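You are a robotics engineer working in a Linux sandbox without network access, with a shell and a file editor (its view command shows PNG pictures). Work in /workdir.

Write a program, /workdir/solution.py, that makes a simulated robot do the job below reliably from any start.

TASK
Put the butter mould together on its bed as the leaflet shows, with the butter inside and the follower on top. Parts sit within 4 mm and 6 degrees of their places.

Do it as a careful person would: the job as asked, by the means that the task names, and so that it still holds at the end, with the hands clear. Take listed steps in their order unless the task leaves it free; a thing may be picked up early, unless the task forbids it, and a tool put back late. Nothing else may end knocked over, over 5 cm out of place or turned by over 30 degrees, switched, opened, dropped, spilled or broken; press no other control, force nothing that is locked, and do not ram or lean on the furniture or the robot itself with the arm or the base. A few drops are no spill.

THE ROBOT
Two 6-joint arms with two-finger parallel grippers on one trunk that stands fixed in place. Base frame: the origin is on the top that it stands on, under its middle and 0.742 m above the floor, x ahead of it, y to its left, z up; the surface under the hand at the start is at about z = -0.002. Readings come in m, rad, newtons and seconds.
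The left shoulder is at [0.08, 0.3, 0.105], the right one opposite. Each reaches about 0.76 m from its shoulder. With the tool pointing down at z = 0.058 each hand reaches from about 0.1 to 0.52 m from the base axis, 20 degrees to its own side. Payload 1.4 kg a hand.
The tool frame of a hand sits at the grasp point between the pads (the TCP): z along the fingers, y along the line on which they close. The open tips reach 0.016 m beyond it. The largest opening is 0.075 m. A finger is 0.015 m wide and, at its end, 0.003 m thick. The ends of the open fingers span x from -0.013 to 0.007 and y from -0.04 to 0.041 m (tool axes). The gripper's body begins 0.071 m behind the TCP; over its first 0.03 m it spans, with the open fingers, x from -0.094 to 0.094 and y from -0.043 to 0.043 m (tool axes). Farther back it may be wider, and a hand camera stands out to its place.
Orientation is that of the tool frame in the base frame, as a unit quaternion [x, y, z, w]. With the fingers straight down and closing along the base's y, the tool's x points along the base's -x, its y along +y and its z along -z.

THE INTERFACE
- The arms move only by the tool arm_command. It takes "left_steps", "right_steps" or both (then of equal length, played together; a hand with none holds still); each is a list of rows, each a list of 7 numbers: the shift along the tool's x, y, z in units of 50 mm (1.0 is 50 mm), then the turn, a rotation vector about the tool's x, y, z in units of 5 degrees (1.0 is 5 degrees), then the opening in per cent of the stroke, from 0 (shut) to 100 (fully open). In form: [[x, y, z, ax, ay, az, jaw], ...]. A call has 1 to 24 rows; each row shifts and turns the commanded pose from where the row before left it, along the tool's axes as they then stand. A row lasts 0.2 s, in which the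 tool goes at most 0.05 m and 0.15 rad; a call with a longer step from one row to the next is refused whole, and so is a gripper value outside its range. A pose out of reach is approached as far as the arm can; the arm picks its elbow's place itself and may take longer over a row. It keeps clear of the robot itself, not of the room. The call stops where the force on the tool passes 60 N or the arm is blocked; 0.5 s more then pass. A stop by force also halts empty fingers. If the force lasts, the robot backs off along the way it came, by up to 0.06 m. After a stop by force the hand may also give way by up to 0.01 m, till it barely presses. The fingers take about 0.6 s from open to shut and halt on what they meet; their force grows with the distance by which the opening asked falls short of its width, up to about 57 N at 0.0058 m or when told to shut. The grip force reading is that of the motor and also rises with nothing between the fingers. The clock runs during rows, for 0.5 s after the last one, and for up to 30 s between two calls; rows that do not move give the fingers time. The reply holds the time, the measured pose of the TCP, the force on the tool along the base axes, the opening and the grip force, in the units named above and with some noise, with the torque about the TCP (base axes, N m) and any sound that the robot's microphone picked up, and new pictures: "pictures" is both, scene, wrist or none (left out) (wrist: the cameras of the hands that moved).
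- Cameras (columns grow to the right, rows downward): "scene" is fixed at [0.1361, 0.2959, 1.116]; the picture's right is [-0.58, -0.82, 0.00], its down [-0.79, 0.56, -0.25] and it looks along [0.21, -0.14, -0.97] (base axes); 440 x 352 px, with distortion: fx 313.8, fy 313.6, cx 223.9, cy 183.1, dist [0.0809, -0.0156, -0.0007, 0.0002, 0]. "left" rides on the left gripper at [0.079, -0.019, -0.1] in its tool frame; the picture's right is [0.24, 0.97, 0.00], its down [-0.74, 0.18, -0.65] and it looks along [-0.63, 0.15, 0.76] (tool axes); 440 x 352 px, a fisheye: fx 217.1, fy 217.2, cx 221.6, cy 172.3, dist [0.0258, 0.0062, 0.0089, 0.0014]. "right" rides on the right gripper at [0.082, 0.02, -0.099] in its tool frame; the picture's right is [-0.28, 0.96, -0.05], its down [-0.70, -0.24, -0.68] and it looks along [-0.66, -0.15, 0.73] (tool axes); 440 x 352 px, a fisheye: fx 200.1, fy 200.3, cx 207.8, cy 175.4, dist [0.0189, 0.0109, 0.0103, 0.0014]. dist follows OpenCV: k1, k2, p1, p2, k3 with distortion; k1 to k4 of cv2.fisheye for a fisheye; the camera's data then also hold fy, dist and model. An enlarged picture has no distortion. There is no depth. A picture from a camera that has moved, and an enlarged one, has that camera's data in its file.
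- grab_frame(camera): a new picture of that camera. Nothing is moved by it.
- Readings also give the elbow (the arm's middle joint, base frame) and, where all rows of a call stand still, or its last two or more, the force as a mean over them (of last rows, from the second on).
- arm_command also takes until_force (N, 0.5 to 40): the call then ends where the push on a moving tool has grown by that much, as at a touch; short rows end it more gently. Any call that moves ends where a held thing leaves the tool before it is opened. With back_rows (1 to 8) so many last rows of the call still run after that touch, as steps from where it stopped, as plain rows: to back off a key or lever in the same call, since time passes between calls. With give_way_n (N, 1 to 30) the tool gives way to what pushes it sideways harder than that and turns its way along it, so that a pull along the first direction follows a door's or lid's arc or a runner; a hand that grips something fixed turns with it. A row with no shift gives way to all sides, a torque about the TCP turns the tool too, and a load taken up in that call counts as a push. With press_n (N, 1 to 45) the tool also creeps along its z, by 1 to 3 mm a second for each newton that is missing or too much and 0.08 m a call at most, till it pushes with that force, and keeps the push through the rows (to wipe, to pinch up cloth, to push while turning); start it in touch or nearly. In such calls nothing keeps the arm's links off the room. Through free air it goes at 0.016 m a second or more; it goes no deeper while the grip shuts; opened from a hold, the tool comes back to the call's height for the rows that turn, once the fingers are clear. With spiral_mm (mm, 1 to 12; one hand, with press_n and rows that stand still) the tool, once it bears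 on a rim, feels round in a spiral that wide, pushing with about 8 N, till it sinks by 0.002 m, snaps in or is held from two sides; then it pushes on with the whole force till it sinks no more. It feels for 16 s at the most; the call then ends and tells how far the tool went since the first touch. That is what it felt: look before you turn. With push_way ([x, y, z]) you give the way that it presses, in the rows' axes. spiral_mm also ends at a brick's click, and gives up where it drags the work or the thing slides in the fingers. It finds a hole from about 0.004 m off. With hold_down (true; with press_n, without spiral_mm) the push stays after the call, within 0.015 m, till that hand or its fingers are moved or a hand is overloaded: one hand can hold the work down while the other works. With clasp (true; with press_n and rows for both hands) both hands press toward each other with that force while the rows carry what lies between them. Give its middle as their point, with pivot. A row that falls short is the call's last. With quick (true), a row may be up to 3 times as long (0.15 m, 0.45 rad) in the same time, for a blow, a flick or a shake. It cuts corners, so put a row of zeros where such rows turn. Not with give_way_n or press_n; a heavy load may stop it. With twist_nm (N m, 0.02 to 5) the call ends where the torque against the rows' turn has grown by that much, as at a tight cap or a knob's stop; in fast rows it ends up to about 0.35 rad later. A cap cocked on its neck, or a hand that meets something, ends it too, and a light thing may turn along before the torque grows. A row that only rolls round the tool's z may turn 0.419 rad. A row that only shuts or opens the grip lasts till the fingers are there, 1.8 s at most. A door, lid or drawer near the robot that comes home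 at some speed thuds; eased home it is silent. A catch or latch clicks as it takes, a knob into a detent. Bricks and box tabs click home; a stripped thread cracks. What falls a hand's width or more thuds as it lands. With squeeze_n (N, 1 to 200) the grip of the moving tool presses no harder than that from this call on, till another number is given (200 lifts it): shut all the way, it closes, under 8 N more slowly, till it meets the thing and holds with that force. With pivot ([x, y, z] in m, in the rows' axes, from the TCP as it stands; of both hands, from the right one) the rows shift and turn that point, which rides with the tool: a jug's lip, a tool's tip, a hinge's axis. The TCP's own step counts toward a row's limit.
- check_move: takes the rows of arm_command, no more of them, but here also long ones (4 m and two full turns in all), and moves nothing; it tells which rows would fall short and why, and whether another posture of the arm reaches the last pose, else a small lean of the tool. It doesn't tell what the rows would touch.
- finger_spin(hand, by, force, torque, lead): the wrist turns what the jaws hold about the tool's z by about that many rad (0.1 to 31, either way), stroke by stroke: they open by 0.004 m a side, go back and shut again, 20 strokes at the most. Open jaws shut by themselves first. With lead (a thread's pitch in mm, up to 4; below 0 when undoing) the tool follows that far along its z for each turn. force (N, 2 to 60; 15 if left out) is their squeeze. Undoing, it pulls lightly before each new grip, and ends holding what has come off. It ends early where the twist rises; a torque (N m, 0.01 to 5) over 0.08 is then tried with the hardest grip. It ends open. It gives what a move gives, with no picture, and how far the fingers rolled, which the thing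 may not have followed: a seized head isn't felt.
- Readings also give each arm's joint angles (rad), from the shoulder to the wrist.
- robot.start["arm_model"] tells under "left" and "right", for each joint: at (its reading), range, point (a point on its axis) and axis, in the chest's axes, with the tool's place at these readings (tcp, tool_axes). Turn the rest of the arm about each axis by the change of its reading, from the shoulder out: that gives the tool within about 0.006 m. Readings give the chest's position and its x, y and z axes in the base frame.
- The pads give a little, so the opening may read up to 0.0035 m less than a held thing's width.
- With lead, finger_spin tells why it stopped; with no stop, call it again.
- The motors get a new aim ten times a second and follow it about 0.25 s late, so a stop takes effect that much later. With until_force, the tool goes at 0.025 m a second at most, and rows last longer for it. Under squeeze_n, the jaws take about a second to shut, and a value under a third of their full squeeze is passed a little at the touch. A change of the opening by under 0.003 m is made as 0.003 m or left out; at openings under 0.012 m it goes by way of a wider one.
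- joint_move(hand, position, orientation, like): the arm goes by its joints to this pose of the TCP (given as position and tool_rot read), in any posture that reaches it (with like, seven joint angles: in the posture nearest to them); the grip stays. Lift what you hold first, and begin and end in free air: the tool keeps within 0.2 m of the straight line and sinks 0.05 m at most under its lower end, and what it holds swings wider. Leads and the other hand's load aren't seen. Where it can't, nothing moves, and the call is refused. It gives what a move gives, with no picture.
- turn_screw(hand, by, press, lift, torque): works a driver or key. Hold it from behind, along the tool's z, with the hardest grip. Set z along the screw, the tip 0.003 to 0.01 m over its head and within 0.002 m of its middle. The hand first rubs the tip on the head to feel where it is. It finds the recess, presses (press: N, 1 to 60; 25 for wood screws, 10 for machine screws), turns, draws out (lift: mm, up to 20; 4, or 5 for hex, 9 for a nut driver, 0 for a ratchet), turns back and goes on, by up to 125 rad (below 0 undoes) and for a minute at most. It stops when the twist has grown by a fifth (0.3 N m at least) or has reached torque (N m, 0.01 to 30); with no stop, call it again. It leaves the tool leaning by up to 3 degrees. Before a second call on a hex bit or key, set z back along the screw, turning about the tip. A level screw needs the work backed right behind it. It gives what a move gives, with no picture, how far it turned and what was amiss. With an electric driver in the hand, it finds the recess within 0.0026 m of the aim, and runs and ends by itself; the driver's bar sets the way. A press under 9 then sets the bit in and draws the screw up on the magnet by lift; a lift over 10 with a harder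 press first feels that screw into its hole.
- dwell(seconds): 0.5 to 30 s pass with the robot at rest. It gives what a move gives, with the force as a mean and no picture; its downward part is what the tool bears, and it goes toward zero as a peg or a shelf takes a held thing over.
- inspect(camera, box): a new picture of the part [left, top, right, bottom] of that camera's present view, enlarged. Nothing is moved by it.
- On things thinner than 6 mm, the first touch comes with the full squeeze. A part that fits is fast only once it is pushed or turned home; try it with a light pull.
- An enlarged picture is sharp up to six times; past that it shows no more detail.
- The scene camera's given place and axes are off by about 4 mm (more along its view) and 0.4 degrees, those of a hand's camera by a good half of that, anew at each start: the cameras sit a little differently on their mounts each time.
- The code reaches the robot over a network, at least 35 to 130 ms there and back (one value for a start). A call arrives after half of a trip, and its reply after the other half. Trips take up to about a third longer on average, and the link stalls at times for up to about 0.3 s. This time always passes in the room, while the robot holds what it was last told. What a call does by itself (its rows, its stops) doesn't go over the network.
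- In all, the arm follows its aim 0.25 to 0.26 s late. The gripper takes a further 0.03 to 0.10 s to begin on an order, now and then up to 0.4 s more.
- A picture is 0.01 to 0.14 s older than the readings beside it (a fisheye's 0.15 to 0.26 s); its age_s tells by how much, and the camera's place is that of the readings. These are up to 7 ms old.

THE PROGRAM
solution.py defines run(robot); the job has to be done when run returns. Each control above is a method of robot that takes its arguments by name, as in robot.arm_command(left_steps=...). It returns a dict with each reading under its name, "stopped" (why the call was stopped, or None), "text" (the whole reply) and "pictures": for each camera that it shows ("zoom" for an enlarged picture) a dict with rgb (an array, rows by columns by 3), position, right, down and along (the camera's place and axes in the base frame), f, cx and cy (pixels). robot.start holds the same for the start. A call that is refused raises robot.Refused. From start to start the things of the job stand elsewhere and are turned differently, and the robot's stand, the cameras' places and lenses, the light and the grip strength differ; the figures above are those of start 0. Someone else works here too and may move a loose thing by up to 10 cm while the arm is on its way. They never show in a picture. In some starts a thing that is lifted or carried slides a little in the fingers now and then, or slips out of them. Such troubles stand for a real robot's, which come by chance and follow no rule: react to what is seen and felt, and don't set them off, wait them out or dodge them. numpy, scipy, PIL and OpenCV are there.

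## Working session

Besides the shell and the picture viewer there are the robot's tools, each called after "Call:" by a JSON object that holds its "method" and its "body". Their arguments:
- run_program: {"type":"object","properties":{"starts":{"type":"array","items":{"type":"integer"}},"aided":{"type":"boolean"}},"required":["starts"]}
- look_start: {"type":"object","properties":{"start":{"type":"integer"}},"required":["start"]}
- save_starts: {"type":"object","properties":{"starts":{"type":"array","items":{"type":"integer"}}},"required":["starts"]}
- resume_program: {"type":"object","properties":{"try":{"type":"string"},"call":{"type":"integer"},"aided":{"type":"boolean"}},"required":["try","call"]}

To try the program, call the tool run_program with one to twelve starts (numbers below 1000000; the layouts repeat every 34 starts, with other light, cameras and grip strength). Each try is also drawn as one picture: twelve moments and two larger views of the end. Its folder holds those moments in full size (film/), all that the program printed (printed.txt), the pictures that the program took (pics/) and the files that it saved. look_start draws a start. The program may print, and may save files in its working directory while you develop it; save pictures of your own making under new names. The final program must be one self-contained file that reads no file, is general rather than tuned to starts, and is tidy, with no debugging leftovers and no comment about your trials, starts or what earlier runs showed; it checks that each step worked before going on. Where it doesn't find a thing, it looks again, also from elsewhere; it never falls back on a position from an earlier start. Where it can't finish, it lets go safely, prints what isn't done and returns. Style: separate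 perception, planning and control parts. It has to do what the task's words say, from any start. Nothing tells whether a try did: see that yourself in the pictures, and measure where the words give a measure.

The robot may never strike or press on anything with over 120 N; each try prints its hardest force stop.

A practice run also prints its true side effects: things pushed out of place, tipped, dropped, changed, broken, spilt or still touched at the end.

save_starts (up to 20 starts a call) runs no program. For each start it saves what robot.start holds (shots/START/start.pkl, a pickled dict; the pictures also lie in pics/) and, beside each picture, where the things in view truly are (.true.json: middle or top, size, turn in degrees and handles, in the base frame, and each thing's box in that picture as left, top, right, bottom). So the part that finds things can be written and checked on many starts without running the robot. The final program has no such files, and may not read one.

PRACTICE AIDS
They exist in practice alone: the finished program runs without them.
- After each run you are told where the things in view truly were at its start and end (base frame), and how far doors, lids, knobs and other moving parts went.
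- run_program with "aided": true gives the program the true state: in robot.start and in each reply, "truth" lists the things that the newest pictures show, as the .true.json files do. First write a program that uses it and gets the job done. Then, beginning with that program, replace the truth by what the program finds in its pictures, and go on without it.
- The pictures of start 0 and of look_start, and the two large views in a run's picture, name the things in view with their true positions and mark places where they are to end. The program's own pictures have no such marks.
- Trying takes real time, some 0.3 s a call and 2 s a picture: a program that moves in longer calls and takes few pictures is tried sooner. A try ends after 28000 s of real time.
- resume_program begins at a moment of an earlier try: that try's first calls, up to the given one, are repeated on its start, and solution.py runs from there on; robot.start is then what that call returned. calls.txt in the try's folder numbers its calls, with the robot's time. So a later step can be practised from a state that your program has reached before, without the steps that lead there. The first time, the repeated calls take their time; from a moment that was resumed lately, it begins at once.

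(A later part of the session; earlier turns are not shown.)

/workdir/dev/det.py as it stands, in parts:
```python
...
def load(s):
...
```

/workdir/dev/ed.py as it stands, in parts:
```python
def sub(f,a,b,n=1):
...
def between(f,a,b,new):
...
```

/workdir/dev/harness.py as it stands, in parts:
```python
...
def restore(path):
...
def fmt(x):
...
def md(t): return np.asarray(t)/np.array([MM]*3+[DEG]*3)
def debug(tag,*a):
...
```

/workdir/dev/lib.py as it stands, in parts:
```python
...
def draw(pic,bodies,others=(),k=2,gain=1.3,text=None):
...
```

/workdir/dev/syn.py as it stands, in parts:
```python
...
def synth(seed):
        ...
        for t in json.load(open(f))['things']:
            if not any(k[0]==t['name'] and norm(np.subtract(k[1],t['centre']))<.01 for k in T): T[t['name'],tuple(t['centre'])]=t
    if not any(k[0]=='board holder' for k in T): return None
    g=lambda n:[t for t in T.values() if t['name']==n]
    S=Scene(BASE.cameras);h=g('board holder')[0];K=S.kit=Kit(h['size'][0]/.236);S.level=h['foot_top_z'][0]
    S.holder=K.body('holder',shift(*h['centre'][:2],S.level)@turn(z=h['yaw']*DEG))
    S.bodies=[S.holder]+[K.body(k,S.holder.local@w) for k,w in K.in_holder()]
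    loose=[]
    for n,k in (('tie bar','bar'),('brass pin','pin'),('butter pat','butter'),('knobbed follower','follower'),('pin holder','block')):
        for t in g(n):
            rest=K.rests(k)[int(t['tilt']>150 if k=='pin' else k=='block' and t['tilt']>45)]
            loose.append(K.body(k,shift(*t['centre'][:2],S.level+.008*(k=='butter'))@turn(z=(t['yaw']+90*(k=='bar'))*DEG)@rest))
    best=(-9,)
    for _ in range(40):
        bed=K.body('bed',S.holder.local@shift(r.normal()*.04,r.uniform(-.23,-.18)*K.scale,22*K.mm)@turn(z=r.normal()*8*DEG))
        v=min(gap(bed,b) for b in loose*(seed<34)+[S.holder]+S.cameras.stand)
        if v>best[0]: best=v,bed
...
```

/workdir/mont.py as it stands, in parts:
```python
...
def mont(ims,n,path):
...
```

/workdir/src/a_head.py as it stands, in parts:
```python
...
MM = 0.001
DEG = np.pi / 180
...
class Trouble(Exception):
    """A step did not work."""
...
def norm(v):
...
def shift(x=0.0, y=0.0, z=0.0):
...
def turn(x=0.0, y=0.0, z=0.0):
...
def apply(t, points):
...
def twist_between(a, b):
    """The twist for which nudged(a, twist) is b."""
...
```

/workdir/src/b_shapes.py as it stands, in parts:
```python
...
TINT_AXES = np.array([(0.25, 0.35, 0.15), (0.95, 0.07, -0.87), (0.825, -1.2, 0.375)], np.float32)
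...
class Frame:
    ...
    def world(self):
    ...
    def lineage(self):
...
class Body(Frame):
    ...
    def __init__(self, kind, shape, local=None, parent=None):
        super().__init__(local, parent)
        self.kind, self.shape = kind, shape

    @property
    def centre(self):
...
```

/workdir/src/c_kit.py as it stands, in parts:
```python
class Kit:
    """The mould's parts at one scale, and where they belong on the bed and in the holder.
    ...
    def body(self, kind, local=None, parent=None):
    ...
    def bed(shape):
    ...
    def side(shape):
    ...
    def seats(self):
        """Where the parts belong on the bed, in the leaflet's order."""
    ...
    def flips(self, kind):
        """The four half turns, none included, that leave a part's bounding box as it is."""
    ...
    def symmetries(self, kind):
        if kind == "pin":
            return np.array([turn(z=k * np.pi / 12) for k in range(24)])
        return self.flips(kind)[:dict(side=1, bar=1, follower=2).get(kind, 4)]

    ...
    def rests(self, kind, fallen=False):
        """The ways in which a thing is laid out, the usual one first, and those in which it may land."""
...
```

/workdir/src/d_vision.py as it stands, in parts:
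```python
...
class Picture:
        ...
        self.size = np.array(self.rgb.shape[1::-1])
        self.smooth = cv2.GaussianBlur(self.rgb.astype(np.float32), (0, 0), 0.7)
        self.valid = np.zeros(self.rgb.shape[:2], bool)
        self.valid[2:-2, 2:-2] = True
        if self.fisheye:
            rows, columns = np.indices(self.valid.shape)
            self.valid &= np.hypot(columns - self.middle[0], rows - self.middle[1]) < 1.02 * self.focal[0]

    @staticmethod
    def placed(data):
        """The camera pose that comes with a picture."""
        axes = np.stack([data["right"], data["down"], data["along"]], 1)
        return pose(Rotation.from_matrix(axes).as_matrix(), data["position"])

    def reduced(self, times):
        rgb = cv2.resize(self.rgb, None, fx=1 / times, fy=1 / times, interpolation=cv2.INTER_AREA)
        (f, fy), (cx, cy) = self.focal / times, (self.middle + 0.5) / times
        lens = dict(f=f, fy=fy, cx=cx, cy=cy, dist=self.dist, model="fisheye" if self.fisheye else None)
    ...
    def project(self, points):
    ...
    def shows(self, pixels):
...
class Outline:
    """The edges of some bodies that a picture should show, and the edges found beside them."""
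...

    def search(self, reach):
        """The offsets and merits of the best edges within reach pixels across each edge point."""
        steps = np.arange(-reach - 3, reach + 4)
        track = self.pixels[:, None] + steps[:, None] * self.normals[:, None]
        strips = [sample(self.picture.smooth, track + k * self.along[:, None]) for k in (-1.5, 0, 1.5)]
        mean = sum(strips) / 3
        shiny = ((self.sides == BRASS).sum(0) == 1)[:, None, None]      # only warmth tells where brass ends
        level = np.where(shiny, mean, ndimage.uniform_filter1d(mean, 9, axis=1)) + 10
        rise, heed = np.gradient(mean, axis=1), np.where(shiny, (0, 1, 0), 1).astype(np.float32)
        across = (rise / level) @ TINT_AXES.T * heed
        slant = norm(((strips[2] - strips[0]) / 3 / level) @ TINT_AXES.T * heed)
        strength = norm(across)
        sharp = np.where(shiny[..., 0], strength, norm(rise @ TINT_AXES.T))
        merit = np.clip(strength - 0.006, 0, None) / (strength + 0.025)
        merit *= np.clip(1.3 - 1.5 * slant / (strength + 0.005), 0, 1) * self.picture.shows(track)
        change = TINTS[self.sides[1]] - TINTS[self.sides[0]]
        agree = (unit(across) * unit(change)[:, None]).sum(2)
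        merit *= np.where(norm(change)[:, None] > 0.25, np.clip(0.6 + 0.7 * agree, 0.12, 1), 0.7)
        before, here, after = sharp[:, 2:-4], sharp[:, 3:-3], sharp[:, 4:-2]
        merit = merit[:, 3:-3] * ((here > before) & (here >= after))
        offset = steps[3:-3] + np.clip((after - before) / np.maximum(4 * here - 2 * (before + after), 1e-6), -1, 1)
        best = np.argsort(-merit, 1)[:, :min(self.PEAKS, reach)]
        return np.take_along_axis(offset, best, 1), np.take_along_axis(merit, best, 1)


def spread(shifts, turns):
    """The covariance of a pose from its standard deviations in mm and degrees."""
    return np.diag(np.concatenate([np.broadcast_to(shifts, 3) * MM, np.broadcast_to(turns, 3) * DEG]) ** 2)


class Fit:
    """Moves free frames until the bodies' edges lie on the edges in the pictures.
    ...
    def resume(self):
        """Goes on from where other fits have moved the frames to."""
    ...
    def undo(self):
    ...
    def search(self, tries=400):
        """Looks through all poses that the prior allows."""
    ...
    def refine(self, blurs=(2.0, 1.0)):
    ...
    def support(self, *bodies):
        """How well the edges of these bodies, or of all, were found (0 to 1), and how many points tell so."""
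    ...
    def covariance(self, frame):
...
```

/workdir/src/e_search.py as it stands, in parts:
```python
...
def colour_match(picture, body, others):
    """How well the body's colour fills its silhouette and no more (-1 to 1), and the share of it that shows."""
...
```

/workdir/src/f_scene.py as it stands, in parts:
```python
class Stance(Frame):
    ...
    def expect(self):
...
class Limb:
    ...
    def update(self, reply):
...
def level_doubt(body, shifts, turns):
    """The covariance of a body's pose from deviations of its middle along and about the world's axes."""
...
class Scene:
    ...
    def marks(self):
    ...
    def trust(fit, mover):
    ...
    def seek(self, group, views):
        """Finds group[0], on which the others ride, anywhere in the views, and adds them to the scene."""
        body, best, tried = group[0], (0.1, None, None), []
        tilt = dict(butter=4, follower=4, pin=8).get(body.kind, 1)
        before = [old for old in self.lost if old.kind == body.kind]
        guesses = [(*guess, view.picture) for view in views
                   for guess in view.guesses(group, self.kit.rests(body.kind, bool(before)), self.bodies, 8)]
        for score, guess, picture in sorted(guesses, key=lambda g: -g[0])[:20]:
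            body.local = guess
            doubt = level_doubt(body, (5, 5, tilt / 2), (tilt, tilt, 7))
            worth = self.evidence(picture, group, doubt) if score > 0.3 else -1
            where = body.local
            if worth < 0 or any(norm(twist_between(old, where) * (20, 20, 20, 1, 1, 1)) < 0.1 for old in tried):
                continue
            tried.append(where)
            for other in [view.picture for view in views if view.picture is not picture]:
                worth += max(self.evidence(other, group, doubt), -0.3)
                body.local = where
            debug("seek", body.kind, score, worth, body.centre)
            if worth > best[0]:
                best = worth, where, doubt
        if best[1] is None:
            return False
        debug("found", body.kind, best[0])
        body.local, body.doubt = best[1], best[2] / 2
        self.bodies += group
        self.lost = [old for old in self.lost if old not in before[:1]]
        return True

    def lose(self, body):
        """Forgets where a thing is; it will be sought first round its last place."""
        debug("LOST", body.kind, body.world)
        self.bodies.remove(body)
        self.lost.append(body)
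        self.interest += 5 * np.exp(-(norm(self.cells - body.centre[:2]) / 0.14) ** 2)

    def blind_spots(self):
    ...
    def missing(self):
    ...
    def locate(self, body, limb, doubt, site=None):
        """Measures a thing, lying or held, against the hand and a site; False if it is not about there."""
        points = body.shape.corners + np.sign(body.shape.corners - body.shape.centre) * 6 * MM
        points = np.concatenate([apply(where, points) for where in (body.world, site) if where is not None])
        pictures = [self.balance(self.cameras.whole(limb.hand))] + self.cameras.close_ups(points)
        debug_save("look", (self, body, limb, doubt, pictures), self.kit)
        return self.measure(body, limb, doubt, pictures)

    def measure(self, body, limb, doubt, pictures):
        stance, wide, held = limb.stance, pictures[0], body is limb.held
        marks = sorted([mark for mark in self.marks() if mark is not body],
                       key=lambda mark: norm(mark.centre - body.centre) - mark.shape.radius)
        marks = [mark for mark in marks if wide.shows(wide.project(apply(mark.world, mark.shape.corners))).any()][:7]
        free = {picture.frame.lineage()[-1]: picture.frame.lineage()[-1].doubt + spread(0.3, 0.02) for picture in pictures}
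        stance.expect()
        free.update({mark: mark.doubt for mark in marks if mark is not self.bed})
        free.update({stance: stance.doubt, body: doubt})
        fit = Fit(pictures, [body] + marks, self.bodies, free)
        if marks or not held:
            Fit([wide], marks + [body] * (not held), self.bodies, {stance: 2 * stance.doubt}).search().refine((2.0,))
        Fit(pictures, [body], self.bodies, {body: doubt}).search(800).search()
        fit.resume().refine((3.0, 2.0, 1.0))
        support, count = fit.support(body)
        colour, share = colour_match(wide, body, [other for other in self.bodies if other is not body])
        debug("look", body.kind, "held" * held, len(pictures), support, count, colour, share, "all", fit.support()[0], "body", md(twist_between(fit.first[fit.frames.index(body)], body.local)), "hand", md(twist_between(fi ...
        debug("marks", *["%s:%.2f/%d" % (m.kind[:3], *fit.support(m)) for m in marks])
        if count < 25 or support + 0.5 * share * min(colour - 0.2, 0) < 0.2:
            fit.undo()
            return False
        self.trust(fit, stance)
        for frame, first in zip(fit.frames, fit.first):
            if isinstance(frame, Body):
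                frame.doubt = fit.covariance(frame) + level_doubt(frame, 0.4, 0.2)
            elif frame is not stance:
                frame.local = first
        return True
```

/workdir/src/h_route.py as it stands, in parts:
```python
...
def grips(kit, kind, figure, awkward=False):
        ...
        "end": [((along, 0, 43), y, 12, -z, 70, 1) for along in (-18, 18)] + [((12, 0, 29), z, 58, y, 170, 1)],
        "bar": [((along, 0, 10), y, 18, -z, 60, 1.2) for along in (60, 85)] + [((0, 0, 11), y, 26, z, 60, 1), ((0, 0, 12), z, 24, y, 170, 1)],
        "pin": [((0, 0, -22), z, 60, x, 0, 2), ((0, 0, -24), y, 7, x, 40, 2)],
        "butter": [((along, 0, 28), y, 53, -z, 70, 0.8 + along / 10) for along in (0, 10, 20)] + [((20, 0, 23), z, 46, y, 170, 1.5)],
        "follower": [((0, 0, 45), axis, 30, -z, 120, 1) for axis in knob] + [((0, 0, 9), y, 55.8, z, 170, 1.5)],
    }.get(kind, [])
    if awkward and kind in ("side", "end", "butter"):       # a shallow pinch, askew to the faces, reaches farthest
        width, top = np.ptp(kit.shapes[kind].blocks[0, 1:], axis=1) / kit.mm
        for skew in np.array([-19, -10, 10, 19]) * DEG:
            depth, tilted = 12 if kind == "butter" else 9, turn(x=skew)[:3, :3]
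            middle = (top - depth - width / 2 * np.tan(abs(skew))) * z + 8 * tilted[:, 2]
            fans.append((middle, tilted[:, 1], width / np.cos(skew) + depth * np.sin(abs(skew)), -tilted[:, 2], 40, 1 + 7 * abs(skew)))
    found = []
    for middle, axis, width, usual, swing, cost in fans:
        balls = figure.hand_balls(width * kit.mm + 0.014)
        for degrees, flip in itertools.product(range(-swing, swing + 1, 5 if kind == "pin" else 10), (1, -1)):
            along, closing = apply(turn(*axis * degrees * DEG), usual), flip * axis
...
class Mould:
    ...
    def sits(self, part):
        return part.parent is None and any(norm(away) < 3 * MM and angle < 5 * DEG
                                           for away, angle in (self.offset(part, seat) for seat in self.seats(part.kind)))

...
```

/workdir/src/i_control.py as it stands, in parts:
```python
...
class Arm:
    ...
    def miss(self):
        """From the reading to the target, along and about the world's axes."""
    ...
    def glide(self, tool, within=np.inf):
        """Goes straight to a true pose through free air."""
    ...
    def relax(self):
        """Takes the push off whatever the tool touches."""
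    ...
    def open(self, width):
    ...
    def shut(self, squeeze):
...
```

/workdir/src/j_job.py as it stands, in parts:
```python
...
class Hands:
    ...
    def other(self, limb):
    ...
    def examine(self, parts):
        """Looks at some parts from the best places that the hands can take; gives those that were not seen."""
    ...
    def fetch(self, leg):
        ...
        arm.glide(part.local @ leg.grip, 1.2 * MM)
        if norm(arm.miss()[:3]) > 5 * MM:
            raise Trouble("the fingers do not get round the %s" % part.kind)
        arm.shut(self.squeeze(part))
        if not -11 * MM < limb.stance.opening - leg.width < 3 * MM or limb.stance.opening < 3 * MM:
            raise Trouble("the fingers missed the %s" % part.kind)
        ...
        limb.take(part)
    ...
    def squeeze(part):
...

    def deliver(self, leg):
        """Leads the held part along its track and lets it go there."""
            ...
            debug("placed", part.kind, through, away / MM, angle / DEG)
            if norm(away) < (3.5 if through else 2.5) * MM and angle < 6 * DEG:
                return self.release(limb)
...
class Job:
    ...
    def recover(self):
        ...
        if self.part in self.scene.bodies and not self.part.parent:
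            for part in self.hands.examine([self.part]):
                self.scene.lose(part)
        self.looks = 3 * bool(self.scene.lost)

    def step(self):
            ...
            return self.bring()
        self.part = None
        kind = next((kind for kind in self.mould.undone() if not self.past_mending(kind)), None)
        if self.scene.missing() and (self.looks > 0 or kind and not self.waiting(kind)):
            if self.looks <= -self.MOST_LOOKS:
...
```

View /tmp/a.png

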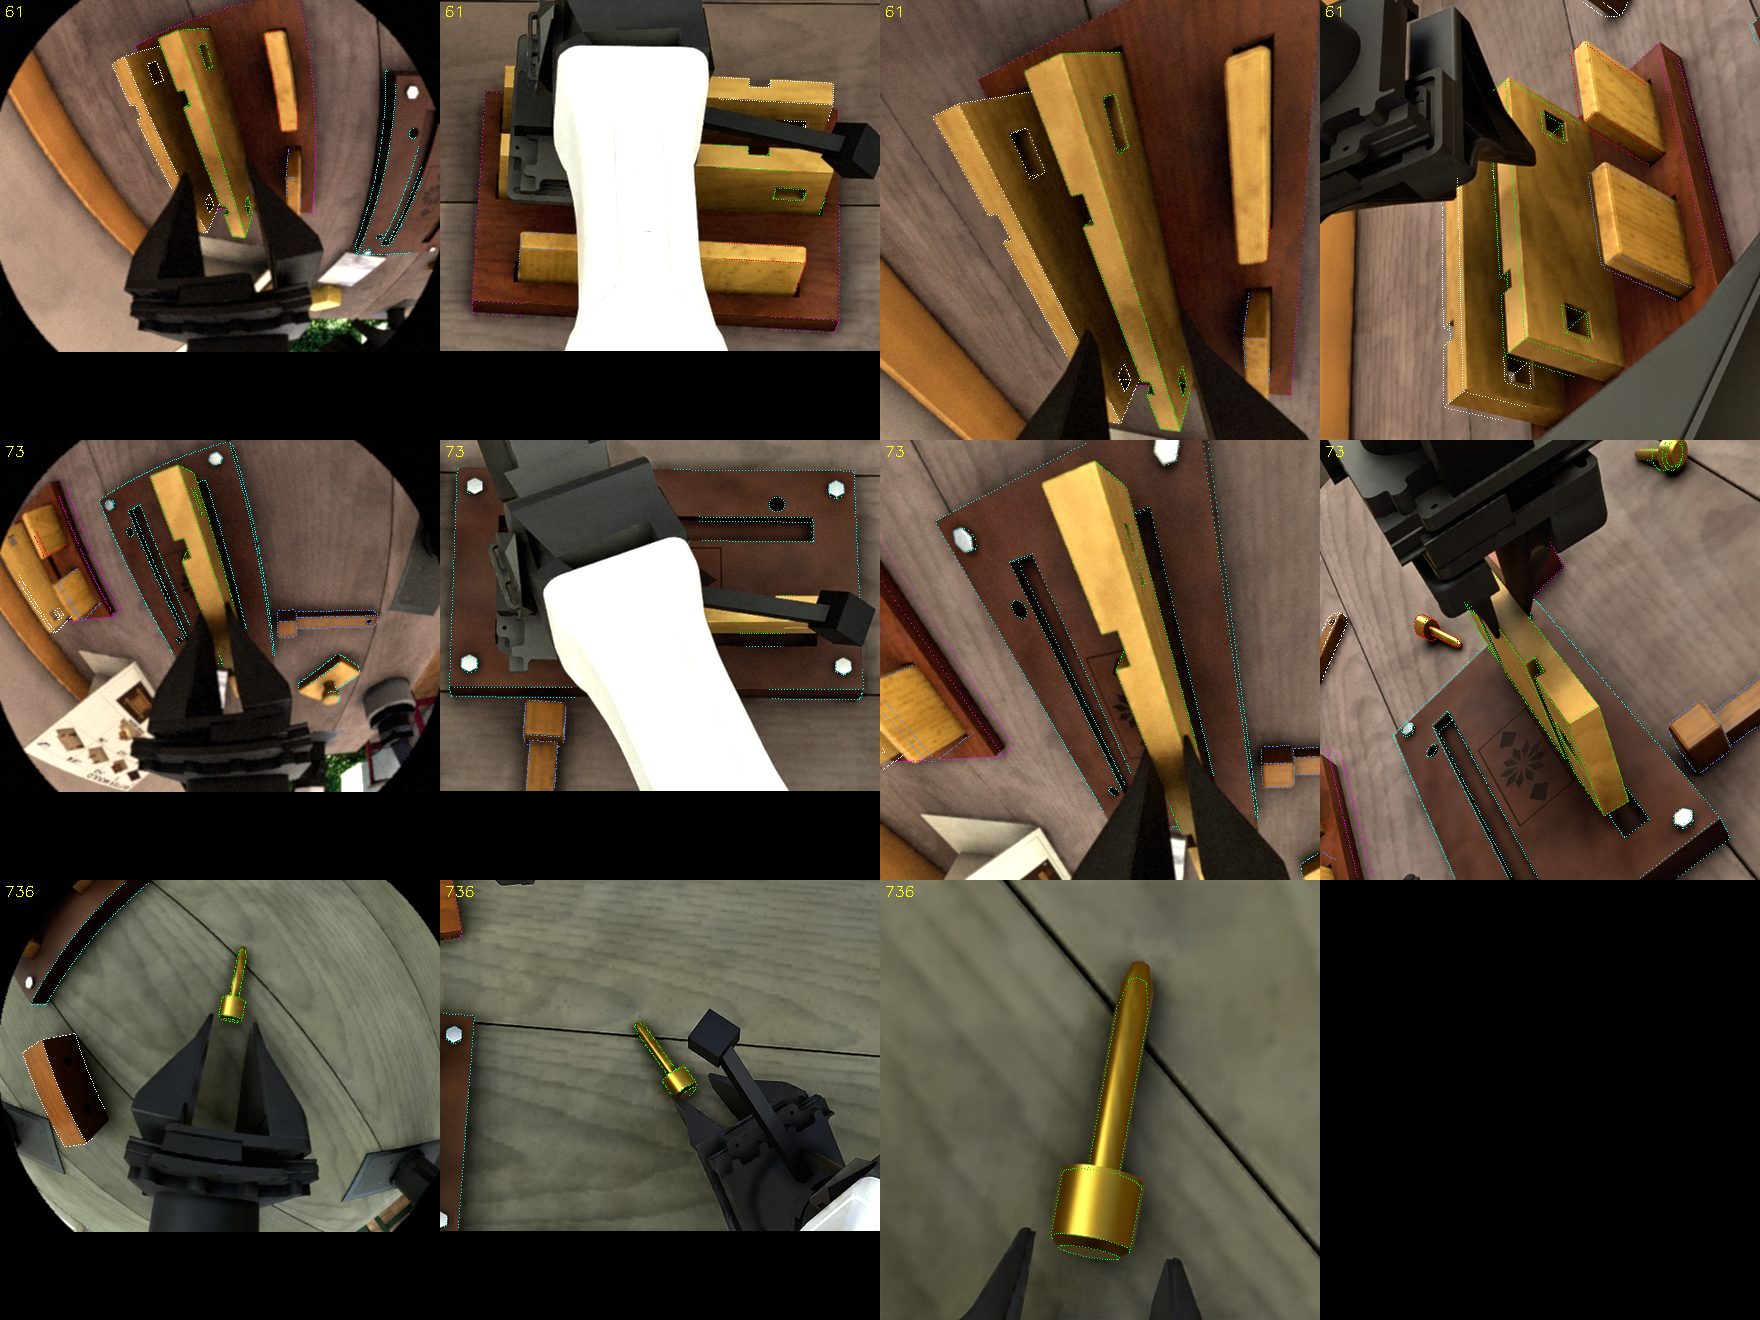

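```bash
cd /workdir && export OMP_NUM_THREADS=1 OPENBLAS_NUM_THREADS=1 && grep -h -E "LEG|shut" runs/017_start340/log.txt | awk '{printf "%s ",$4} END{print ""}'; cat >> dev/lib.py <<'E'
def saved(run,n,tag='look'): return restore(min(glob.glob('/workdir/runs/%s_start%s/%s_*'%(*run.split('_'),tag)),key=lambda f:abs(int(f[-8:-4])-int(n))))
def crop(p,b,others,k=3,size=420,text=None):
    im=np.pad(draw(p,[b],others,k),((size,size),(size,size),(0,0)));u=np.clip(np.int32(p.project(b.centre)*k),0,p.size*k)+size//2;im=im[u[1]:u[1]+size,u[0]:u[0]+size].copy()
    if text: cv2.putText(im,text,(4,16),0,0.5,(255,255,0),1)
    return im
E
python - <<'E'
exec(open('/workdir/dev/lib.py').read())
ims=[];VERB+=['look']
for run,n in (('017_340',736),('017_370',675),('017_370',679)):
    S,b,limb,doubt,P=saved(run,n);S.measure(b,limb,doubt,P);print(S.kit.scale,S.level,fmt(b.world),np.sqrt(np.diag(b.doubt))[:3]/MM,np.sqrt(np.diag(limb.stance.doubt))[:3]/MM)
    p=[p for p in P[1:] if p.frame is limb.stance.camera][0]
    ims.append(crop(p,b,S.bodies,2,640)[:,130:510])
    if n==736:
        f=Fit([p],[b],S.bodies,{b:spread(6,5)}).search(3000).search().refine();print(f.support(),fmt(b.world));ims.append(crop(p,b,S.bodies,2,640)[:,130:510])
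mont(ims,4,'/tmp/a.png')
E
```

```text
side 15.30 side 15.30 side 15.30 end 10.90 end 10.90 bar 22.90 0.00 bar 25.20 bar 24.80 0.00 pin 16.60 pin pin 16.80 pin pin pin pin pin pin pin 16.60 butter 50.20 follower 28.60 
look pin  3 0.61 441 0.78 1.00 all 0.64 body [0.47 0.18 0.20 -0.08 0.68 -0.03] hand [-0.32 0.80 -0.51 -0.04 0.03 0.14]
0.9882326788971801 -0.0037754368333812213 <239.1 -6.2 1.0 -2.2 -81.2 -3.0> [0.71 0.49 0.51] [0.36 0.28 0.42]
(np.float32(0.61461234), 268) <239.0 -6.2 0.9 -2.0 -81.0 -3.4>
look pin held 3 0.55 293 0.71 0.92 all 0.51 body [1.48 -0.25 1.84 -0.01 0.53 0.02] hand [0.39 -0.80 0.17 0.01 -0.01 0.12]
1.0619093774109658 -0.004740603498487436 <263.7 140.5 8.3 -0.0 -81.9 -0.1> [0.46 0.41 0.47] [0.17 0.16 0.3 ]
look pin held 3 0.50 282 0.86 0.92 all 0.49 body [-2.30 0.48 -2.92 -0.18 -0.85 0.01] hand [0.38 -0.49 -0.14 0.02 -0.02 0.15]
1.0619093774109658 -0.004740603498487436 <269.1 139.9 40.8 -0.1 -83.0 -0.2> [0.52 0.42 0.53] [0.19 0.15 0.3 ]
```

View /tmp/a.png

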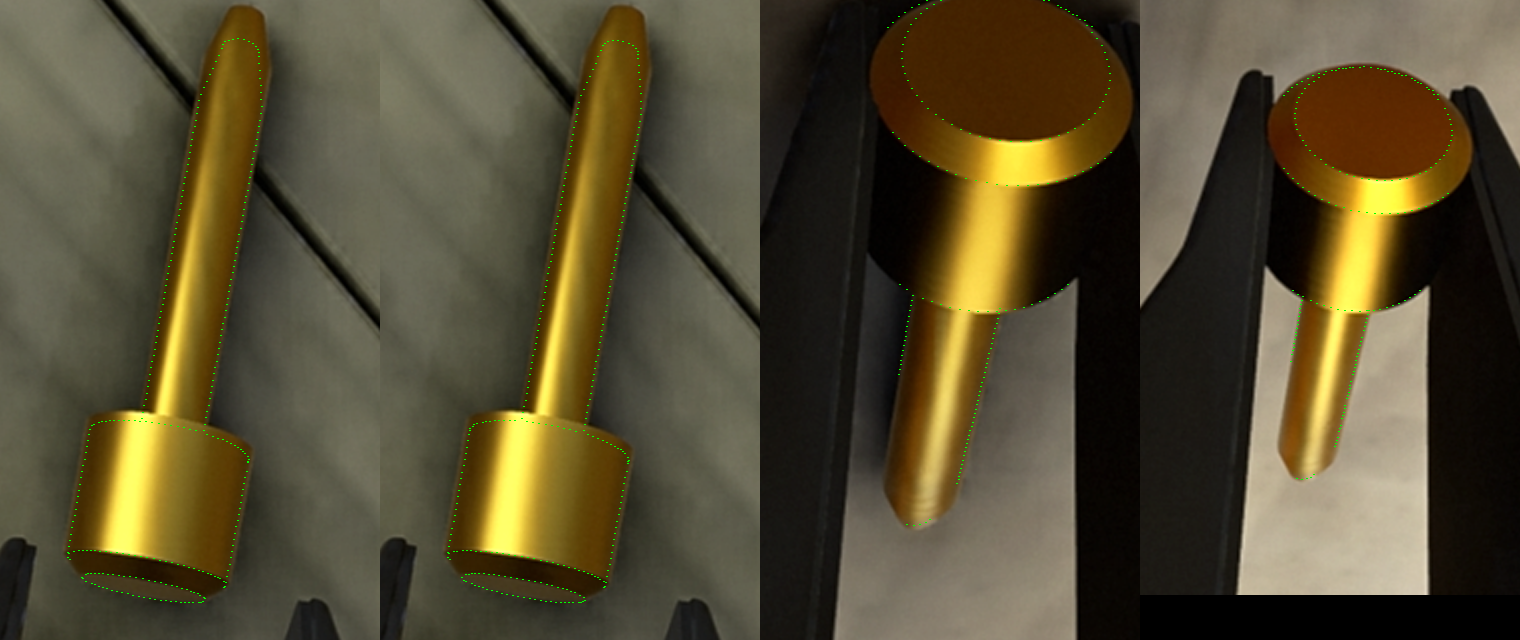

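```bash
cd /workdir && export OMP_NUM_THREADS=1 OPENBLAS_NUM_THREADS=1 && cat > dev/pinb.py <<'E'
exec(open('/workdir/dev/lib.py').read())
import re,inspect,textwrap
src=open('src/d_vision.py').read();i=src.index('    def search(self, reach)');base=textwrap.dedent(src[i:src.index('def spread')])
A='sharp = np.where(shiny[..., 0], strength, norm(rise @ TINT_AXES.T))'
V={'old':base,
 'lin':base.replace(A,'sharp = norm(rise @ TINT_AXES.T)'),
 'blue':base.replace(A,'sharp = np.where(shiny[..., 0], np.abs(rise[...,2])*strength**.5, norm(rise @ TINT_AXES.T))'),
 'chr':base.replace(A,'sharp = np.where(shiny[..., 0], 100*np.abs(np.gradient((mean[...,0]-mean[...,2])/(mean[...,0]+mean[...,2]+6),axis=1)), norm(rise @ TINT_AXES.T))'),
 'br':base.replace(A,'sharp = np.where(shiny[..., 0], 100*np.abs(np.gradient((mean[...,2]+2)/(mean[...,0]+6),axis=1)), norm(rise @ TINT_AXES.T))'),
}
L=[]
for d in sys.argv[1:]:
    for l in open('runs/%s_start%s/log.txt'%tuple(d.split('_'))):
        if ' look pin  ' in l: L.append((d,int(l.split()[0])))
for d,n in L:
    S,b,limb,doubt,P=saved(d,n)
    if abs(b.world[2,2])>.3: continue
    o=[];st=limb.stance;own=[p for p in P[1:] if p.frame is st.camera]
    if not own or norm(own[0].eye-b.centre)>.2: continue
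    Fit(P[:1],[m for m in S.marks() if m is not b],S.bodies,{st:st.doubt}).search().refine();w=b.local
    for k,v in V.items():
        exec(v);Outline.search=search;b.local=w
        f=Fit(own,[b],S.bodies,{b:level_doubt(b,4,3)}).search(1500).search().refine((3,2,1));o.append('%s %5.1f %.2f'%(k,(apply(b.world,b.shape.corners)[:,2].min()-S.level)/MM,f.support()[0]))
    print(d,n,*o,sep=' | ')
E
python dev/pinb.py 013_131 014_131 017_340 017_370 2>&1 | awk 'NR<=8 || NR>=16'
```

```text
013_131 | 590 | old   0.6 0.68 | lin   0.7 0.73 | blue   0.6 0.70 | chr  -6.7 0.72 | br  -4.7 0.71
013_131 | 595 | old   0.9 0.65 | lin   1.1 0.72 | blue   0.5 0.68 | chr  -5.8 0.71 | br  -3.4 0.68
013_131 | 655 | old   0.1 0.49 | lin   0.2 0.54 | blue   0.1 0.53 | chr   0.0 0.49 | br   0.1 0.50
017_340 | 638 | old  -0.1 0.62 | lin   0.4 0.68 | blue   0.7 0.64 | chr  -0.3 0.57 | br  -3.1 0.59
017_340 | 643 | old   0.4 0.63 | lin   0.2 0.67 | blue   0.0 0.66 | chr   0.7 0.55 | br  -3.6 0.60
017_340 | 689 | old  -1.0 0.09 | lin  -0.6 0.04 | blue  -0.0 0.59 | chr  -2.4 0.54 | br  -0.9 0.55
017_340 | 692 | old   0.7 0.51 | lin   1.8 0.65 | blue  -1.1 0.56 | chr  -2.0 0.50 | br  -1.3 0.52
017_340 | 695 | old   1.7 0.52 | lin   1.5 0.60 | blue  -0.6 0.58 | chr  -0.9 0.48 | br  -1.1 0.48
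017_340 | 815 | old  -6.9 0.62 | lin   2.2 0.72 | blue  -3.1 0.64 | chr  -2.6 0.67 | br   1.6 0.67
017_340 | 821 | old  -6.1 0.61 | lin   2.2 0.71 | blue  -3.5 0.63 | chr  -3.2 0.63 | br   1.7 0.66
017_340 | 845 | old  -7.1 0.62 | lin   2.4 0.73 | blue   0.0 0.61 | chr  -3.2 0.67 | br   1.8 0.68
017_340 | 851 | old  -6.2 0.62 | lin   2.0 0.72 | blue  -2.4 0.62 | chr  -3.4 0.63 | br   1.1 0.65
017_340 | 877 | old  -7.4 0.61 | lin   2.6 0.73 | blue  -4.6 0.64 | chr  -1.2 0.63 | br   1.9 0.68
017_340 | 883 | old  -5.8 0.63 | lin   2.0 0.71 | blue  -3.7 0.62 | chr  -3.3 0.66 | br   1.0 0.65
017_340 | 909 | old  -7.1 0.66 | lin   1.2 0.73 | blue  -4.1 0.68 | chr  -2.5 0.70 | br   0.1 0.68
017_340 | 915 | old  -5.1 0.65 | lin   2.3 0.75 | blue  -1.2 0.69 | chr  -1.0 0.71 | br   0.4 0.70
017_370 | 584 | old   2.0 0.47 | lin   2.2 0.55 | blue   2.0 0.51 | chr   2.0 0.48 | br   2.1 0.50
017_370 | 592 | old   1.3 0.51 | lin   1.4 0.54 | blue   1.3 0.51 | chr   1.3 0.50 | br   1.4 0.50
017_370 | 640 | old  -2.6 0.48 | lin   0.3 0.68 | blue  -2.0 0.58 | chr  -2.1 0.57 | br  -1.4 0.62
017_370 | 644 | old   0.3 0.46 | lin   0.7 0.64 | blue  -1.4 0.52 | chr  -1.7 0.52 | br  -1.3 0.56
017_370 | 729 | old   1.4 0.51 | lin   0.8 0.65 | blue  -0.7 0.55 | chr  -1.9 0.55 | br  -1.3 0.57
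017_370 | 738 | old  -1.0 0.55 | lin   0.5 0.71 | blue  -1.5 0.60 | chr  -5.7 0.63 | br  -2.0 0.62
017_370 | 745 | old   0.3 0.59 | lin   0.2 0.70 | blue   0.1 0.63 | chr  -4.1 0.60 | br  -2.7 0.63
```

```bash
cd /workdir && grep marks runs/017_start364/log.txt | sed -n '2,5p' | cut -c1-170; python - <<'E'
import re,numpy as np,collections
D=collections.defaultdict(list);L=collections.defaultdict(list)
for r in('340','370'):
    for l in open(f'runs/017_start{r}/log.txt'):
        if ' marks ' in l:
            for k,s,c in re.findall(r'(\w+):([\d.]+)/(\d+)',l):
                if int(c)>=60: D[k].append(float(s))
        m=re.search(r' look (\w+) (held)? ?\d ([\d.]+) (\d+) (\S+) (\S+)',l)
        if m: L[m[1]+str(m[2] or '')].append([float(x) for x in m.groups()[2:]])
for k,v in D.items(): print(k,len(v),np.percentile(v,[0,2,10,50,90]).round(2))
for k,v in L.items(): print(k,len(v),np.min(v,0).round(2),np.median(v,0).round(2))
E
grep -E "placed|released" runs/017_start340/log.txt runs/017_start370/log.txt -h | cut -d' ' -f1,3- | tr -d '[]' | paste - - | cut -c1-130; grep -c wiggle runs/017*/log.txt; awk '{print $3}' runs/017_start340/calls.txt | cut -d'(' -f1 | sort | uniq -c | sort -rn | head -5; head -3 runs/017_start340/calls.txt | cut -c1-100
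```

```text
57 108 marks hol:0.72/507 sid:0.60/808 end:0.73/300 end:0.69/219 bed:0.48/287 but:0.00/0
67 121 marks hol:0.36/382 sid:0.26/509 end:0.15/341 end:0.08/296 bed:0.40/284 but:0.00/0
72 129 marks bed:0.58/2305 bar:0.51/449 hol:0.21/348 end:0.14/147 fol:0.56/95 end:0.20/36 sid:0.03/91
82 141 marks bed:0.59/2335 bar:0.51/454 hol:0.24/280 end:0.12/95 fol:0.56/99 end:0.36/25 sid:0.05/64
hol 103 [0.39 0.47 0.55 0.67 0.75]
sid 307 [0.41 0.46 0.49 0.58 0.64]
bed 223 [0.32 0.37 0.41 0.52 0.62]
end 160 [0.37 0.41 0.49 0.61 0.72]
but 17 [0.29 0.29 0.31 0.5  0.63]
pin 57 [0.05 0.05 0.09 0.51 0.63]
fol 72 [0.31 0.32 0.34 0.5  0.57]
bar 164 [0.17 0.25 0.3  0.37 0.66]
blo 59 [0.53 0.59 0.62 0.69 0.74]
side 24 [4.5e-01 6.1e+02 6.1e-01 2.1e-01] [5.600e-01 9.305e+02 9.300e-01 8.800e-01]
sideheld 24 [4.70e-01 5.84e+02 3.20e-01 6.80e-01] [6.200e-01 8.595e+02 9.000e-01 7.600e-01]
end 18 [3.70e-01 1.35e+02 4.50e-01 1.30e-01] [  0.57 281.     0.58   0.7 ]
endheld 16 [ 0.41 39.    0.    0.22] [  0.56 313.     0.72   0.82]
bar 30 [3.00e-01 3.05e+02 2.90e-01 2.00e-01] [4.90e-01 6.13e+02 9.20e-01 7.80e-01]
barheld 24 [  0.34 164.     0.36   0.56] [  0.58 480.5    0.9    0.85]
pin 43 [ 4.40e-01  1.35e+02 -4.00e-02  0.00e+00] [  0.55 444.     0.81   1.  ]
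pinheld 31 [ 3.20e-01  1.81e+02 -1.40e-01  5.10e-01] [  0.5  307.     0.6    0.92]
butter 18 [ 1.1e-01  6.9e+01 -4.9e-01  1.0e-02] [  0.55 492.     0.78   0.96]
butterheld 11 [  0.39 180.     0.19   0.59] [  0.49 337.     0.76   1.  ]
follower 9 [3.20e-01 6.61e+02 4.50e-01 8.10e-01] [3.60e-01 7.87e+02 7.10e-01 9.20e-01]
followerheld 8 [3.30e-01 5.27e+02 3.40e-01 9.00e-01] [4.100e-01 7.285e+02 7.300e-01 9.800e-01]
120 placed side True -0.09 0.11 0.58 0.51	126 released side -0.10 -0.17 -0.06 0.31
183 placed side True -0.66 0.55 0.77 0.32	189 released side 
254 placed side True -0.53 0.47 1.56 0.28	260 released side -0.73 0.07 0.42 0.61
322 placed end True 1.05 -0.12 -1.13 1.01	327 released end -0.97 -0.46 -0.37 1.07
392 placed end True 0.63 0.15 0.07 0.78	397 released end -0.62 -0.20 -0.06 0.43
452 placed bar True -0.92 -0.01 0.15 0.63	458 released bar -31.63 -0.31 0.35 1.72
529 placed bar True -0.03 0.42 0.67 0.22	535 released bar 
596 placed bar True 1.56 0.47 -0.43 0.72	601 released bar -28.12 0.72 0.30 0.69
678 placed pin True 0.47 -0.81 0.04 0.59	683 released pin -0.66 0.15 0.99 0.98
717 placed pin True 1.54 -0.13 1.04 0.85	722 released pin 
962 placed pin True -1.51 0.64 0.13 1.77	968 released pin 0.53 1.93 1.62 0.65
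1023 placed butter True 0.68 0.70 0.14 0.37	1029 released butter 2.07 0.37 -0.34 2.65
1082 placed follower True 0.21 -0.73 0.56 0.19	1087 released follower 0.50 -1.31 -0.85 0.39
102 placed side True -0.09 -0.13 0.89 0.21	108 released side -0.14 -0.19 -0.10 0.52
152 placed side True -0.06 -1.35 0.54 0.26	157 released side 
219 placed side True 0.68 -0.04 0.09 0.09	225 released side 0.67 -0.32 0.13 0.18
289 placed end True 0.19 1.13 -1.24 0.49	295 released end 0.09 0.16 -0.11 0.43
361 placed end True 1.00 1.06 -1.42 0.28	367 released end -0.06 -0.22 -0.21 0.27
431 placed bar True 0.37 0.13 -0.47 1.04	437 released bar -32.56 -0.60 0.63 0.98
507 placed bar True 0.44 0.01 -0.25 0.16	513 released bar 
570 placed bar True -0.46 -0.22 0.06 1.27	576 released bar -1.00 -0.44 0.66 0.55
628 placed pin True -0.29 0.80 1.69 0.56	634 released pin 0.12 1.12 1.05 0.24
675 placed pin True 1.78 0.48 3.41 0.58	697 placed pin True 3.01 -1.42 1.16 0.69
724 placed pin True 0.56 -0.40 1.57 0.15	729 released pin 
791 placed pin True 0.45 -0.60 -0.66 0.75	797 released pin 0.33 -2.77 1.07 2.38
966 placed butter False 2.26 2.39 7.80 3.74	993 placed butter True -0.19 0.67 -1.41 1.26
999 released butter -0.03 -2.67 0.66 0.25	1054 placed follower True -0.78 -0.35 -1.03 0.11
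1060 released follower -1.04 -0.25 -0.07 0.38	
runs/017_start340/log.txt:0
runs/017_start364/log.txt:0
runs/017_start370/log.txt:1
   1129 s
1 4.3 s arm_command
2 4.4 s inspect
3 9.8 s arm_command
```

```bash
cd /workdir && export OMP_NUM_THREADS=1 OPENBLAS_NUM_THREADS=1 && awk '$1>=683 && $1<=695' runs/017_start340/log.txt | grep -E "LEG|look " | cut -c1-180; python - <<'E'
import json,numpy as np
T=json.load(open('runs/017_start340/truth.json'));last=None
for n,t in T:
    p=[x['centre'] for x in t if x['name']=='brass pin' and x['centre'][0]<.2 and x['centre'][2]<.01]
    if p and (last is None or np.abs(np.subtract(p[0],last)).max()>.002): print(n,p);last=p[0]
exec(open('/workdir/dev/ed.py').read())
sub('d_vision.py','''        strength = norm(across)
        sharp = np.where(shiny[..., 0], strength, norm(rise @ TINT_AXES.T))
''','''        strength, sharp = norm(across), norm(rise @ TINT_AXES.T)
''')
sub('b_shapes.py','''        self.kind, self.shape = kind, shape
''','''        self.kind, self.shape = kind, shape
        self.misses = 0     # how many looks in a row have not shown it where it should be
''')
between('f_scene.py','    def measure(self',None,'''    def measure(self, body, limb, doubt, pictures):
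        stance, wide, held = limb.stance, pictures[0], body is limb.held
        stance.expect()
        marks = sorted([mark for mark in self.marks() if mark is not body],
                       key=lambda mark: norm(mark.centre - body.centre) - mark.shape.radius)
        marks = [mark for mark in marks if wide.shows(wide.project(apply(mark.world, mark.shape.corners))).any()][:7]
        free = {picture.frame.lineage()[-1]: picture.frame.lineage()[-1].doubt + spread(0.3, 0.02) for picture in pictures}
        free.update({mark: mark.doubt for mark in marks if mark is not self.bed})
        free.update({stance: stance.doubt, body: doubt})
        fit = Fit(pictures, [body] + marks, self.bodies, free)
        if marks or not held:
            Fit([wide], marks + [body] * (not held), self.bodies, {stance: 2 * stance.doubt}).search().refine((2.0,))
        Fit(pictures, [body], self.bodies, {body: doubt}).search(800).search()
        fit.resume().refine((3.0, 2.0, 1.0))
        strays = [mark for mark in marks if mark is not self.bed and fit.support(mark)[0] < 0.24 and fit.support(mark)[1] > 50]
        debug("marks", *["%s:%.2f/%d" % (m.kind[:3], *fit.support(m)) for m in marks])
        if strays:
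            fit.bodies = [other for other in fit.bodies if other not in strays]
            fit.refine((3.0, 1.0))
        support, count = fit.support(body)
        colour, share = colour_match(wide, body, [other for other in self.bodies if other is not body])
        debug("look", body.kind, "held" * held, len(pictures), support, count, colour, share, "all", fit.support()[0], "body", md(twist_between(fit.first[fit.frames.index(body)], body.local)), "hand", md(twist_between(fit.first[fit.frames.index(stance)], stance.local)))
        if count < 25 or support + 0.5 * share * min(colour - 0.2, 0) < 0.23:
            fit.undo()
            return False
        self.trust(fit, stance)
        for frame, first in zip(fit.frames, fit.first):
            if frame is body or frame in fit.bodies and fit.support(frame)[1] > 80:
                frame.doubt, frame.misses = fit.covariance(frame) + level_doubt(frame, 0.4, 0.2), 0
            elif frame is not stance:
                frame.local = first
        for mark in strays:
            self.follow(mark, pictures)
        return True

    def follow(self, mark, pictures):
        """Finds a thing again that has shifted a little, or else counts it as missed."""
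        fit = Fit(pictures, [mark], self.bodies, {mark: level_doubt(mark, (8, 8, 1), (1, 1, 6))}).search(800).search().refine()
        support, count = fit.support()
        debug("follow", mark.kind, support, count, md(twist_between(fit.first[0], mark.local)))
        if support > 0.38 and count > 80:
            mark.doubt, mark.misses = level_doubt(mark, 2, 1), 0
        else:
            fit.undo()
            mark.misses += 1

    def face(self, side, pictures):
        """Settles which way round a long side is; only its housings and mortises tell."""
        first, options = side.local, []
        for flip in self.kit.flips("side"):
            side.local = first @ flip
            support, count = Fit(pictures, [side], self.bodies, {side: level_doubt(side, 1, 0.5)}).refine().support()
            options.append(((support - 0.2) * count + 8 * (not options), side.local))
        debug("face", [option[0] for option in options])
        side.local = max(options, key=lambda option: option[0])[1]
''')
sub('f_scene.py','''        return self.measure(body, limb, doubt, pictures)
''','''        found = self.measure(body, limb, doubt, pictures)
        if found and body.kind == "side" and site is None:
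            self.face(body, pictures)
        return found
''')
sub('f_scene.py','''self.kit.rests(body.kind, bool(before)), self.bodies, 8)]
''','''self.kit.rests(body.kind, bool(before)), self.bodies, 8)]
        if before:
            places = [old.local for old in before] + [self.bed.local @ seat for seat in self.kit.seats().get(body.kind, [])]
            places = [where for where in places if all(norm(apply(where, body.shape.centre) - other.centre) > 0.01 for other in self.bodies)]
            guesses += [(1.0, where, view.picture) for where in places for view in views]
''')
sub('f_scene.py','''        self.lost.append(body)
''','''        self.lost.append(body)
        self.holder = None if body is self.holder else self.holder
''') if 0 else None
sub('f_scene.py','''sorted(guesses, key=lambda g: -g[0])[:20]''','''sorted(guesses, key=lambda g: -g[0])[:20 + 10 * len(before)]''')
sub('h_route.py','np.array([-19, -10, 10, 19]) * DEG:','np.array([-19, -10, 10, 19] + [-27, 27] * (kind == "side")) * DEG:')
sub('h_route.py','40, 1 + 7 * abs(skew)))','40, 1.5 + 18 * skew ** 2))')
sub('h_route.py','''        return part.parent is None and any(norm(away) < 3 * MM and angle < 5 * DEG
''','''        play = (0.6, 0.6, 1) if part.kind == "butter" else 1
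        return part.parent is None and any(norm(away * play) < 3.2 * MM and angle < 5 * DEG
''')
sub('c_kit.py','dict(side=1, bar=1, follower=2)','dict(side=1, bar=1, block=1, follower=2)')
sub('j_job.py','''        if norm(arm.miss()[:3]) > 5 * MM:
            raise Trouble("the fingers do not get round the %s" % part.kind)
        arm.shut(self.squeeze(part))
''','''        if norm(arm.miss()[:3]) > 8 * MM:
            raise Trouble("the fingers do not get round the %s" % part.kind)
        if norm(arm.miss()[:3]) > 2 * MM:
            arm.relax()
        if part.kind in ("side", "end") and 0.8 < abs(leg.grip[1, 1]) < 0.995:
            self.square_up(leg)
        arm.shut(5 if part.kind == "butter" else 200)
''')
between('j_job.py','    @staticmethod\n    def squeeze','    def deliver','''    def square_up(self, leg):
        """Leans a board over on its foot till it is square to fingers that have come at it askew."""
        arm, part, closing = self.arms[leg.limb], leg.part, leg.grip[:3, 1]
        leaning, tips = part.local @ turn(x=np.arctan(closing[2] / closing[1])), apply(leg.grip, (0, 0, 0.01))
        arm.open(leg.width + 2 * MM)
        arm.glide(shift(*(apply(leaning, tips) - apply(part.local, tips))) @ part.local @ leg.grip @ shift(z=0.006), 2 * MM)
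        part.local = leaning

''')
sub('j_job.py','''            if norm(away) < (3.5 if through else 2.5) * MM and angle < 6 * DEG:''','''            if norm(away) < (6 if len(track) == 3 else 4 if through else 2.5) * MM and angle < 6 * DEG:''')
sub('j_job.py','''        self.part = None
        kind = next(''','''        self.part = None
        strays = [body for body in self.scene.bodies if body.misses > 1 and body.kind in Kit.MASSES]
        kind = next(''')
sub('j_job.py','''        if self.scene.missing() and (self.looks''','''        if strays and kind:
            self.check_on(strays[0])
        elif self.scene.missing() and (self.looks''')
sub('j_job.py','''            for part in self.hands.examine([self.part]):
                self.scene.lose(part)
        self.looks = 3 * bool(self.scene.lost)
''','''            self.check_on(self.part)
        self.looks = 3 * bool(self.scene.lost)

    def check_on(self, body):
        if self.hands.examine([body]):
            self.scene.lose(body)
            self.looks = 3
''')
E
./mk.sh; python dev/look.py 017_364 61 73 017_340 736; V="face follow marks" python - <<'E'
exec(open('/workdir/dev/lib.py').read())
for r,n in(('017_364',50),('017_364',67),('017_364',72),('017_340',126),('017_370',157)):
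    S,b,limb,doubt,P=saved(r,n)
    for x in S.bodies: x.misses=0
    S.measure(b,limb,doubt,P);S.face(b,P)
E
```

```text
683 890 look pin  3 0.58 135 0.00 0.00 all 0.54 body [-0.42 -0.91 0.99 0.66 -0.72 0.07] hand [-0.59 -0.53 -0.22 0.11 -0.10 0.06]
683 891 LEG pin left 4.43 <9.9 0.0 1.9 -0.0 -95.0 -0.0> <114.2 56.4 6.2 -63.6 -64.2 -72.1> <238.4 -10.0 6.1 0.0 -82.5 0.0>
689 900 look pin  2 0.55 336 0.90 1.00 all 0.57 body [0.54 -12.37 -0.88 11.97 0.86 -1.50] hand [-0.20 -0.23 -0.03 -0.03 0.04 0.05]
689 902 LEG pin left 4.43 <9.7 0.0 2.7 -0.0 -100.0 -0.0> <101.8 55.4 6.6 -54.9 -68.6 -62.8> <238.4 -10.0 6.1 0.0 -82.5 0.0>
692 906 look pin  2 0.52 335 0.90 1.00 all 0.58 body [-0.38 -0.75 -0.39 0.08 -0.17 -1.43] hand [0.26 0.17 -0.27 -0.07 -0.00 0.02]
695 908 look pin  2 0.51 325 0.87 1.00 all 0.58 body [0.86 0.32 0.89 0.16 0.29 0.20] hand [-0.20 -0.74 0.10 -0.04 -0.04 0.12]
0 [[0.113, 0.034, 0.005]]
503 [[0.105, 0.034, 0.005]]
504 [[0.103, 0.033, 0.005]]
61 True 0.8s <85.6 225.3 -15.8 0.4 -0.0 -3.0>
marks hol:0.72/445 sid:0.60/824 end:0.76/328 end:0.69/238 bed:0.44/264 but:0.00/0
face [228.16 128.77 201.24 101.90]
marks hol:0.36/382 sid:0.26/509 end:0.15/341 end:0.08/296 bed:0.40/284 but:0.00/0
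follow end 0.51 292 [1.07 6.81 -0.63 0.75 -0.02 -0.14]
follow end 0.23 299 [1.18 9.89 0.33 -0.23 -0.63 -5.42]
face [-34.17 -92.28 -33.94 -88.35]
marks bed:0.58/2305 bar:0.51/449 hol:0.21/348 end:0.14/147 fol:0.56/95 end:0.20/36 sid:0.03/91
follow holder 0.62 338 [2.07 6.41 2.17 0.36 0.18 -0.41]
follow end 0.38 112 [-1.54 18.16 -0.05 -0.31 0.59 -2.23]
follow side 0.30 77 [1.17 10.57 0.41 -0.20 0.39 -0.87]
face [385.33 286.74 372.68 270.62]
marks bed:0.60/2165 pin:0.39/321 hol:0.60/160 end:0.56/180 fol:0.58/121 end:0.44/32 sid:0.52/192
face [334.00 249.99 279.83 211.96]
marks bar:0.51/512 blo:0.68/149 bed:0.59/527 sid:0.55/232 pin:0.37/79 pin:0.19/31 fol:0.59/134
face [220.31 143.63 197.90 132.78]Traceback (most recent call last):
  File "/workdir/dev/look.py", line 7, in <module>
    t=time.time();ok=S.measure(b,limb,doubt,P) if not os.environ.get('RAW') else 0;print(n,ok,'%.1fs'%(time.time()-t),fmt(inverse(S.bed.local)@b.world))
                     ~~~~~~~~~^^^^^^^^^^^^^^^^
  File "/workdir/src/f_scene.py", line 450, in measure
    self.follow(mark, pictures)
    ~~~~~~~~~~~^^^^^^^^^^^^^^^^
  File "/workdir/src/f_scene.py", line 462, in follow
    mark.misses += 1
    ^^^^^^^^^^^
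AttributeError: 'Body' object has no attribute 'misses'
```

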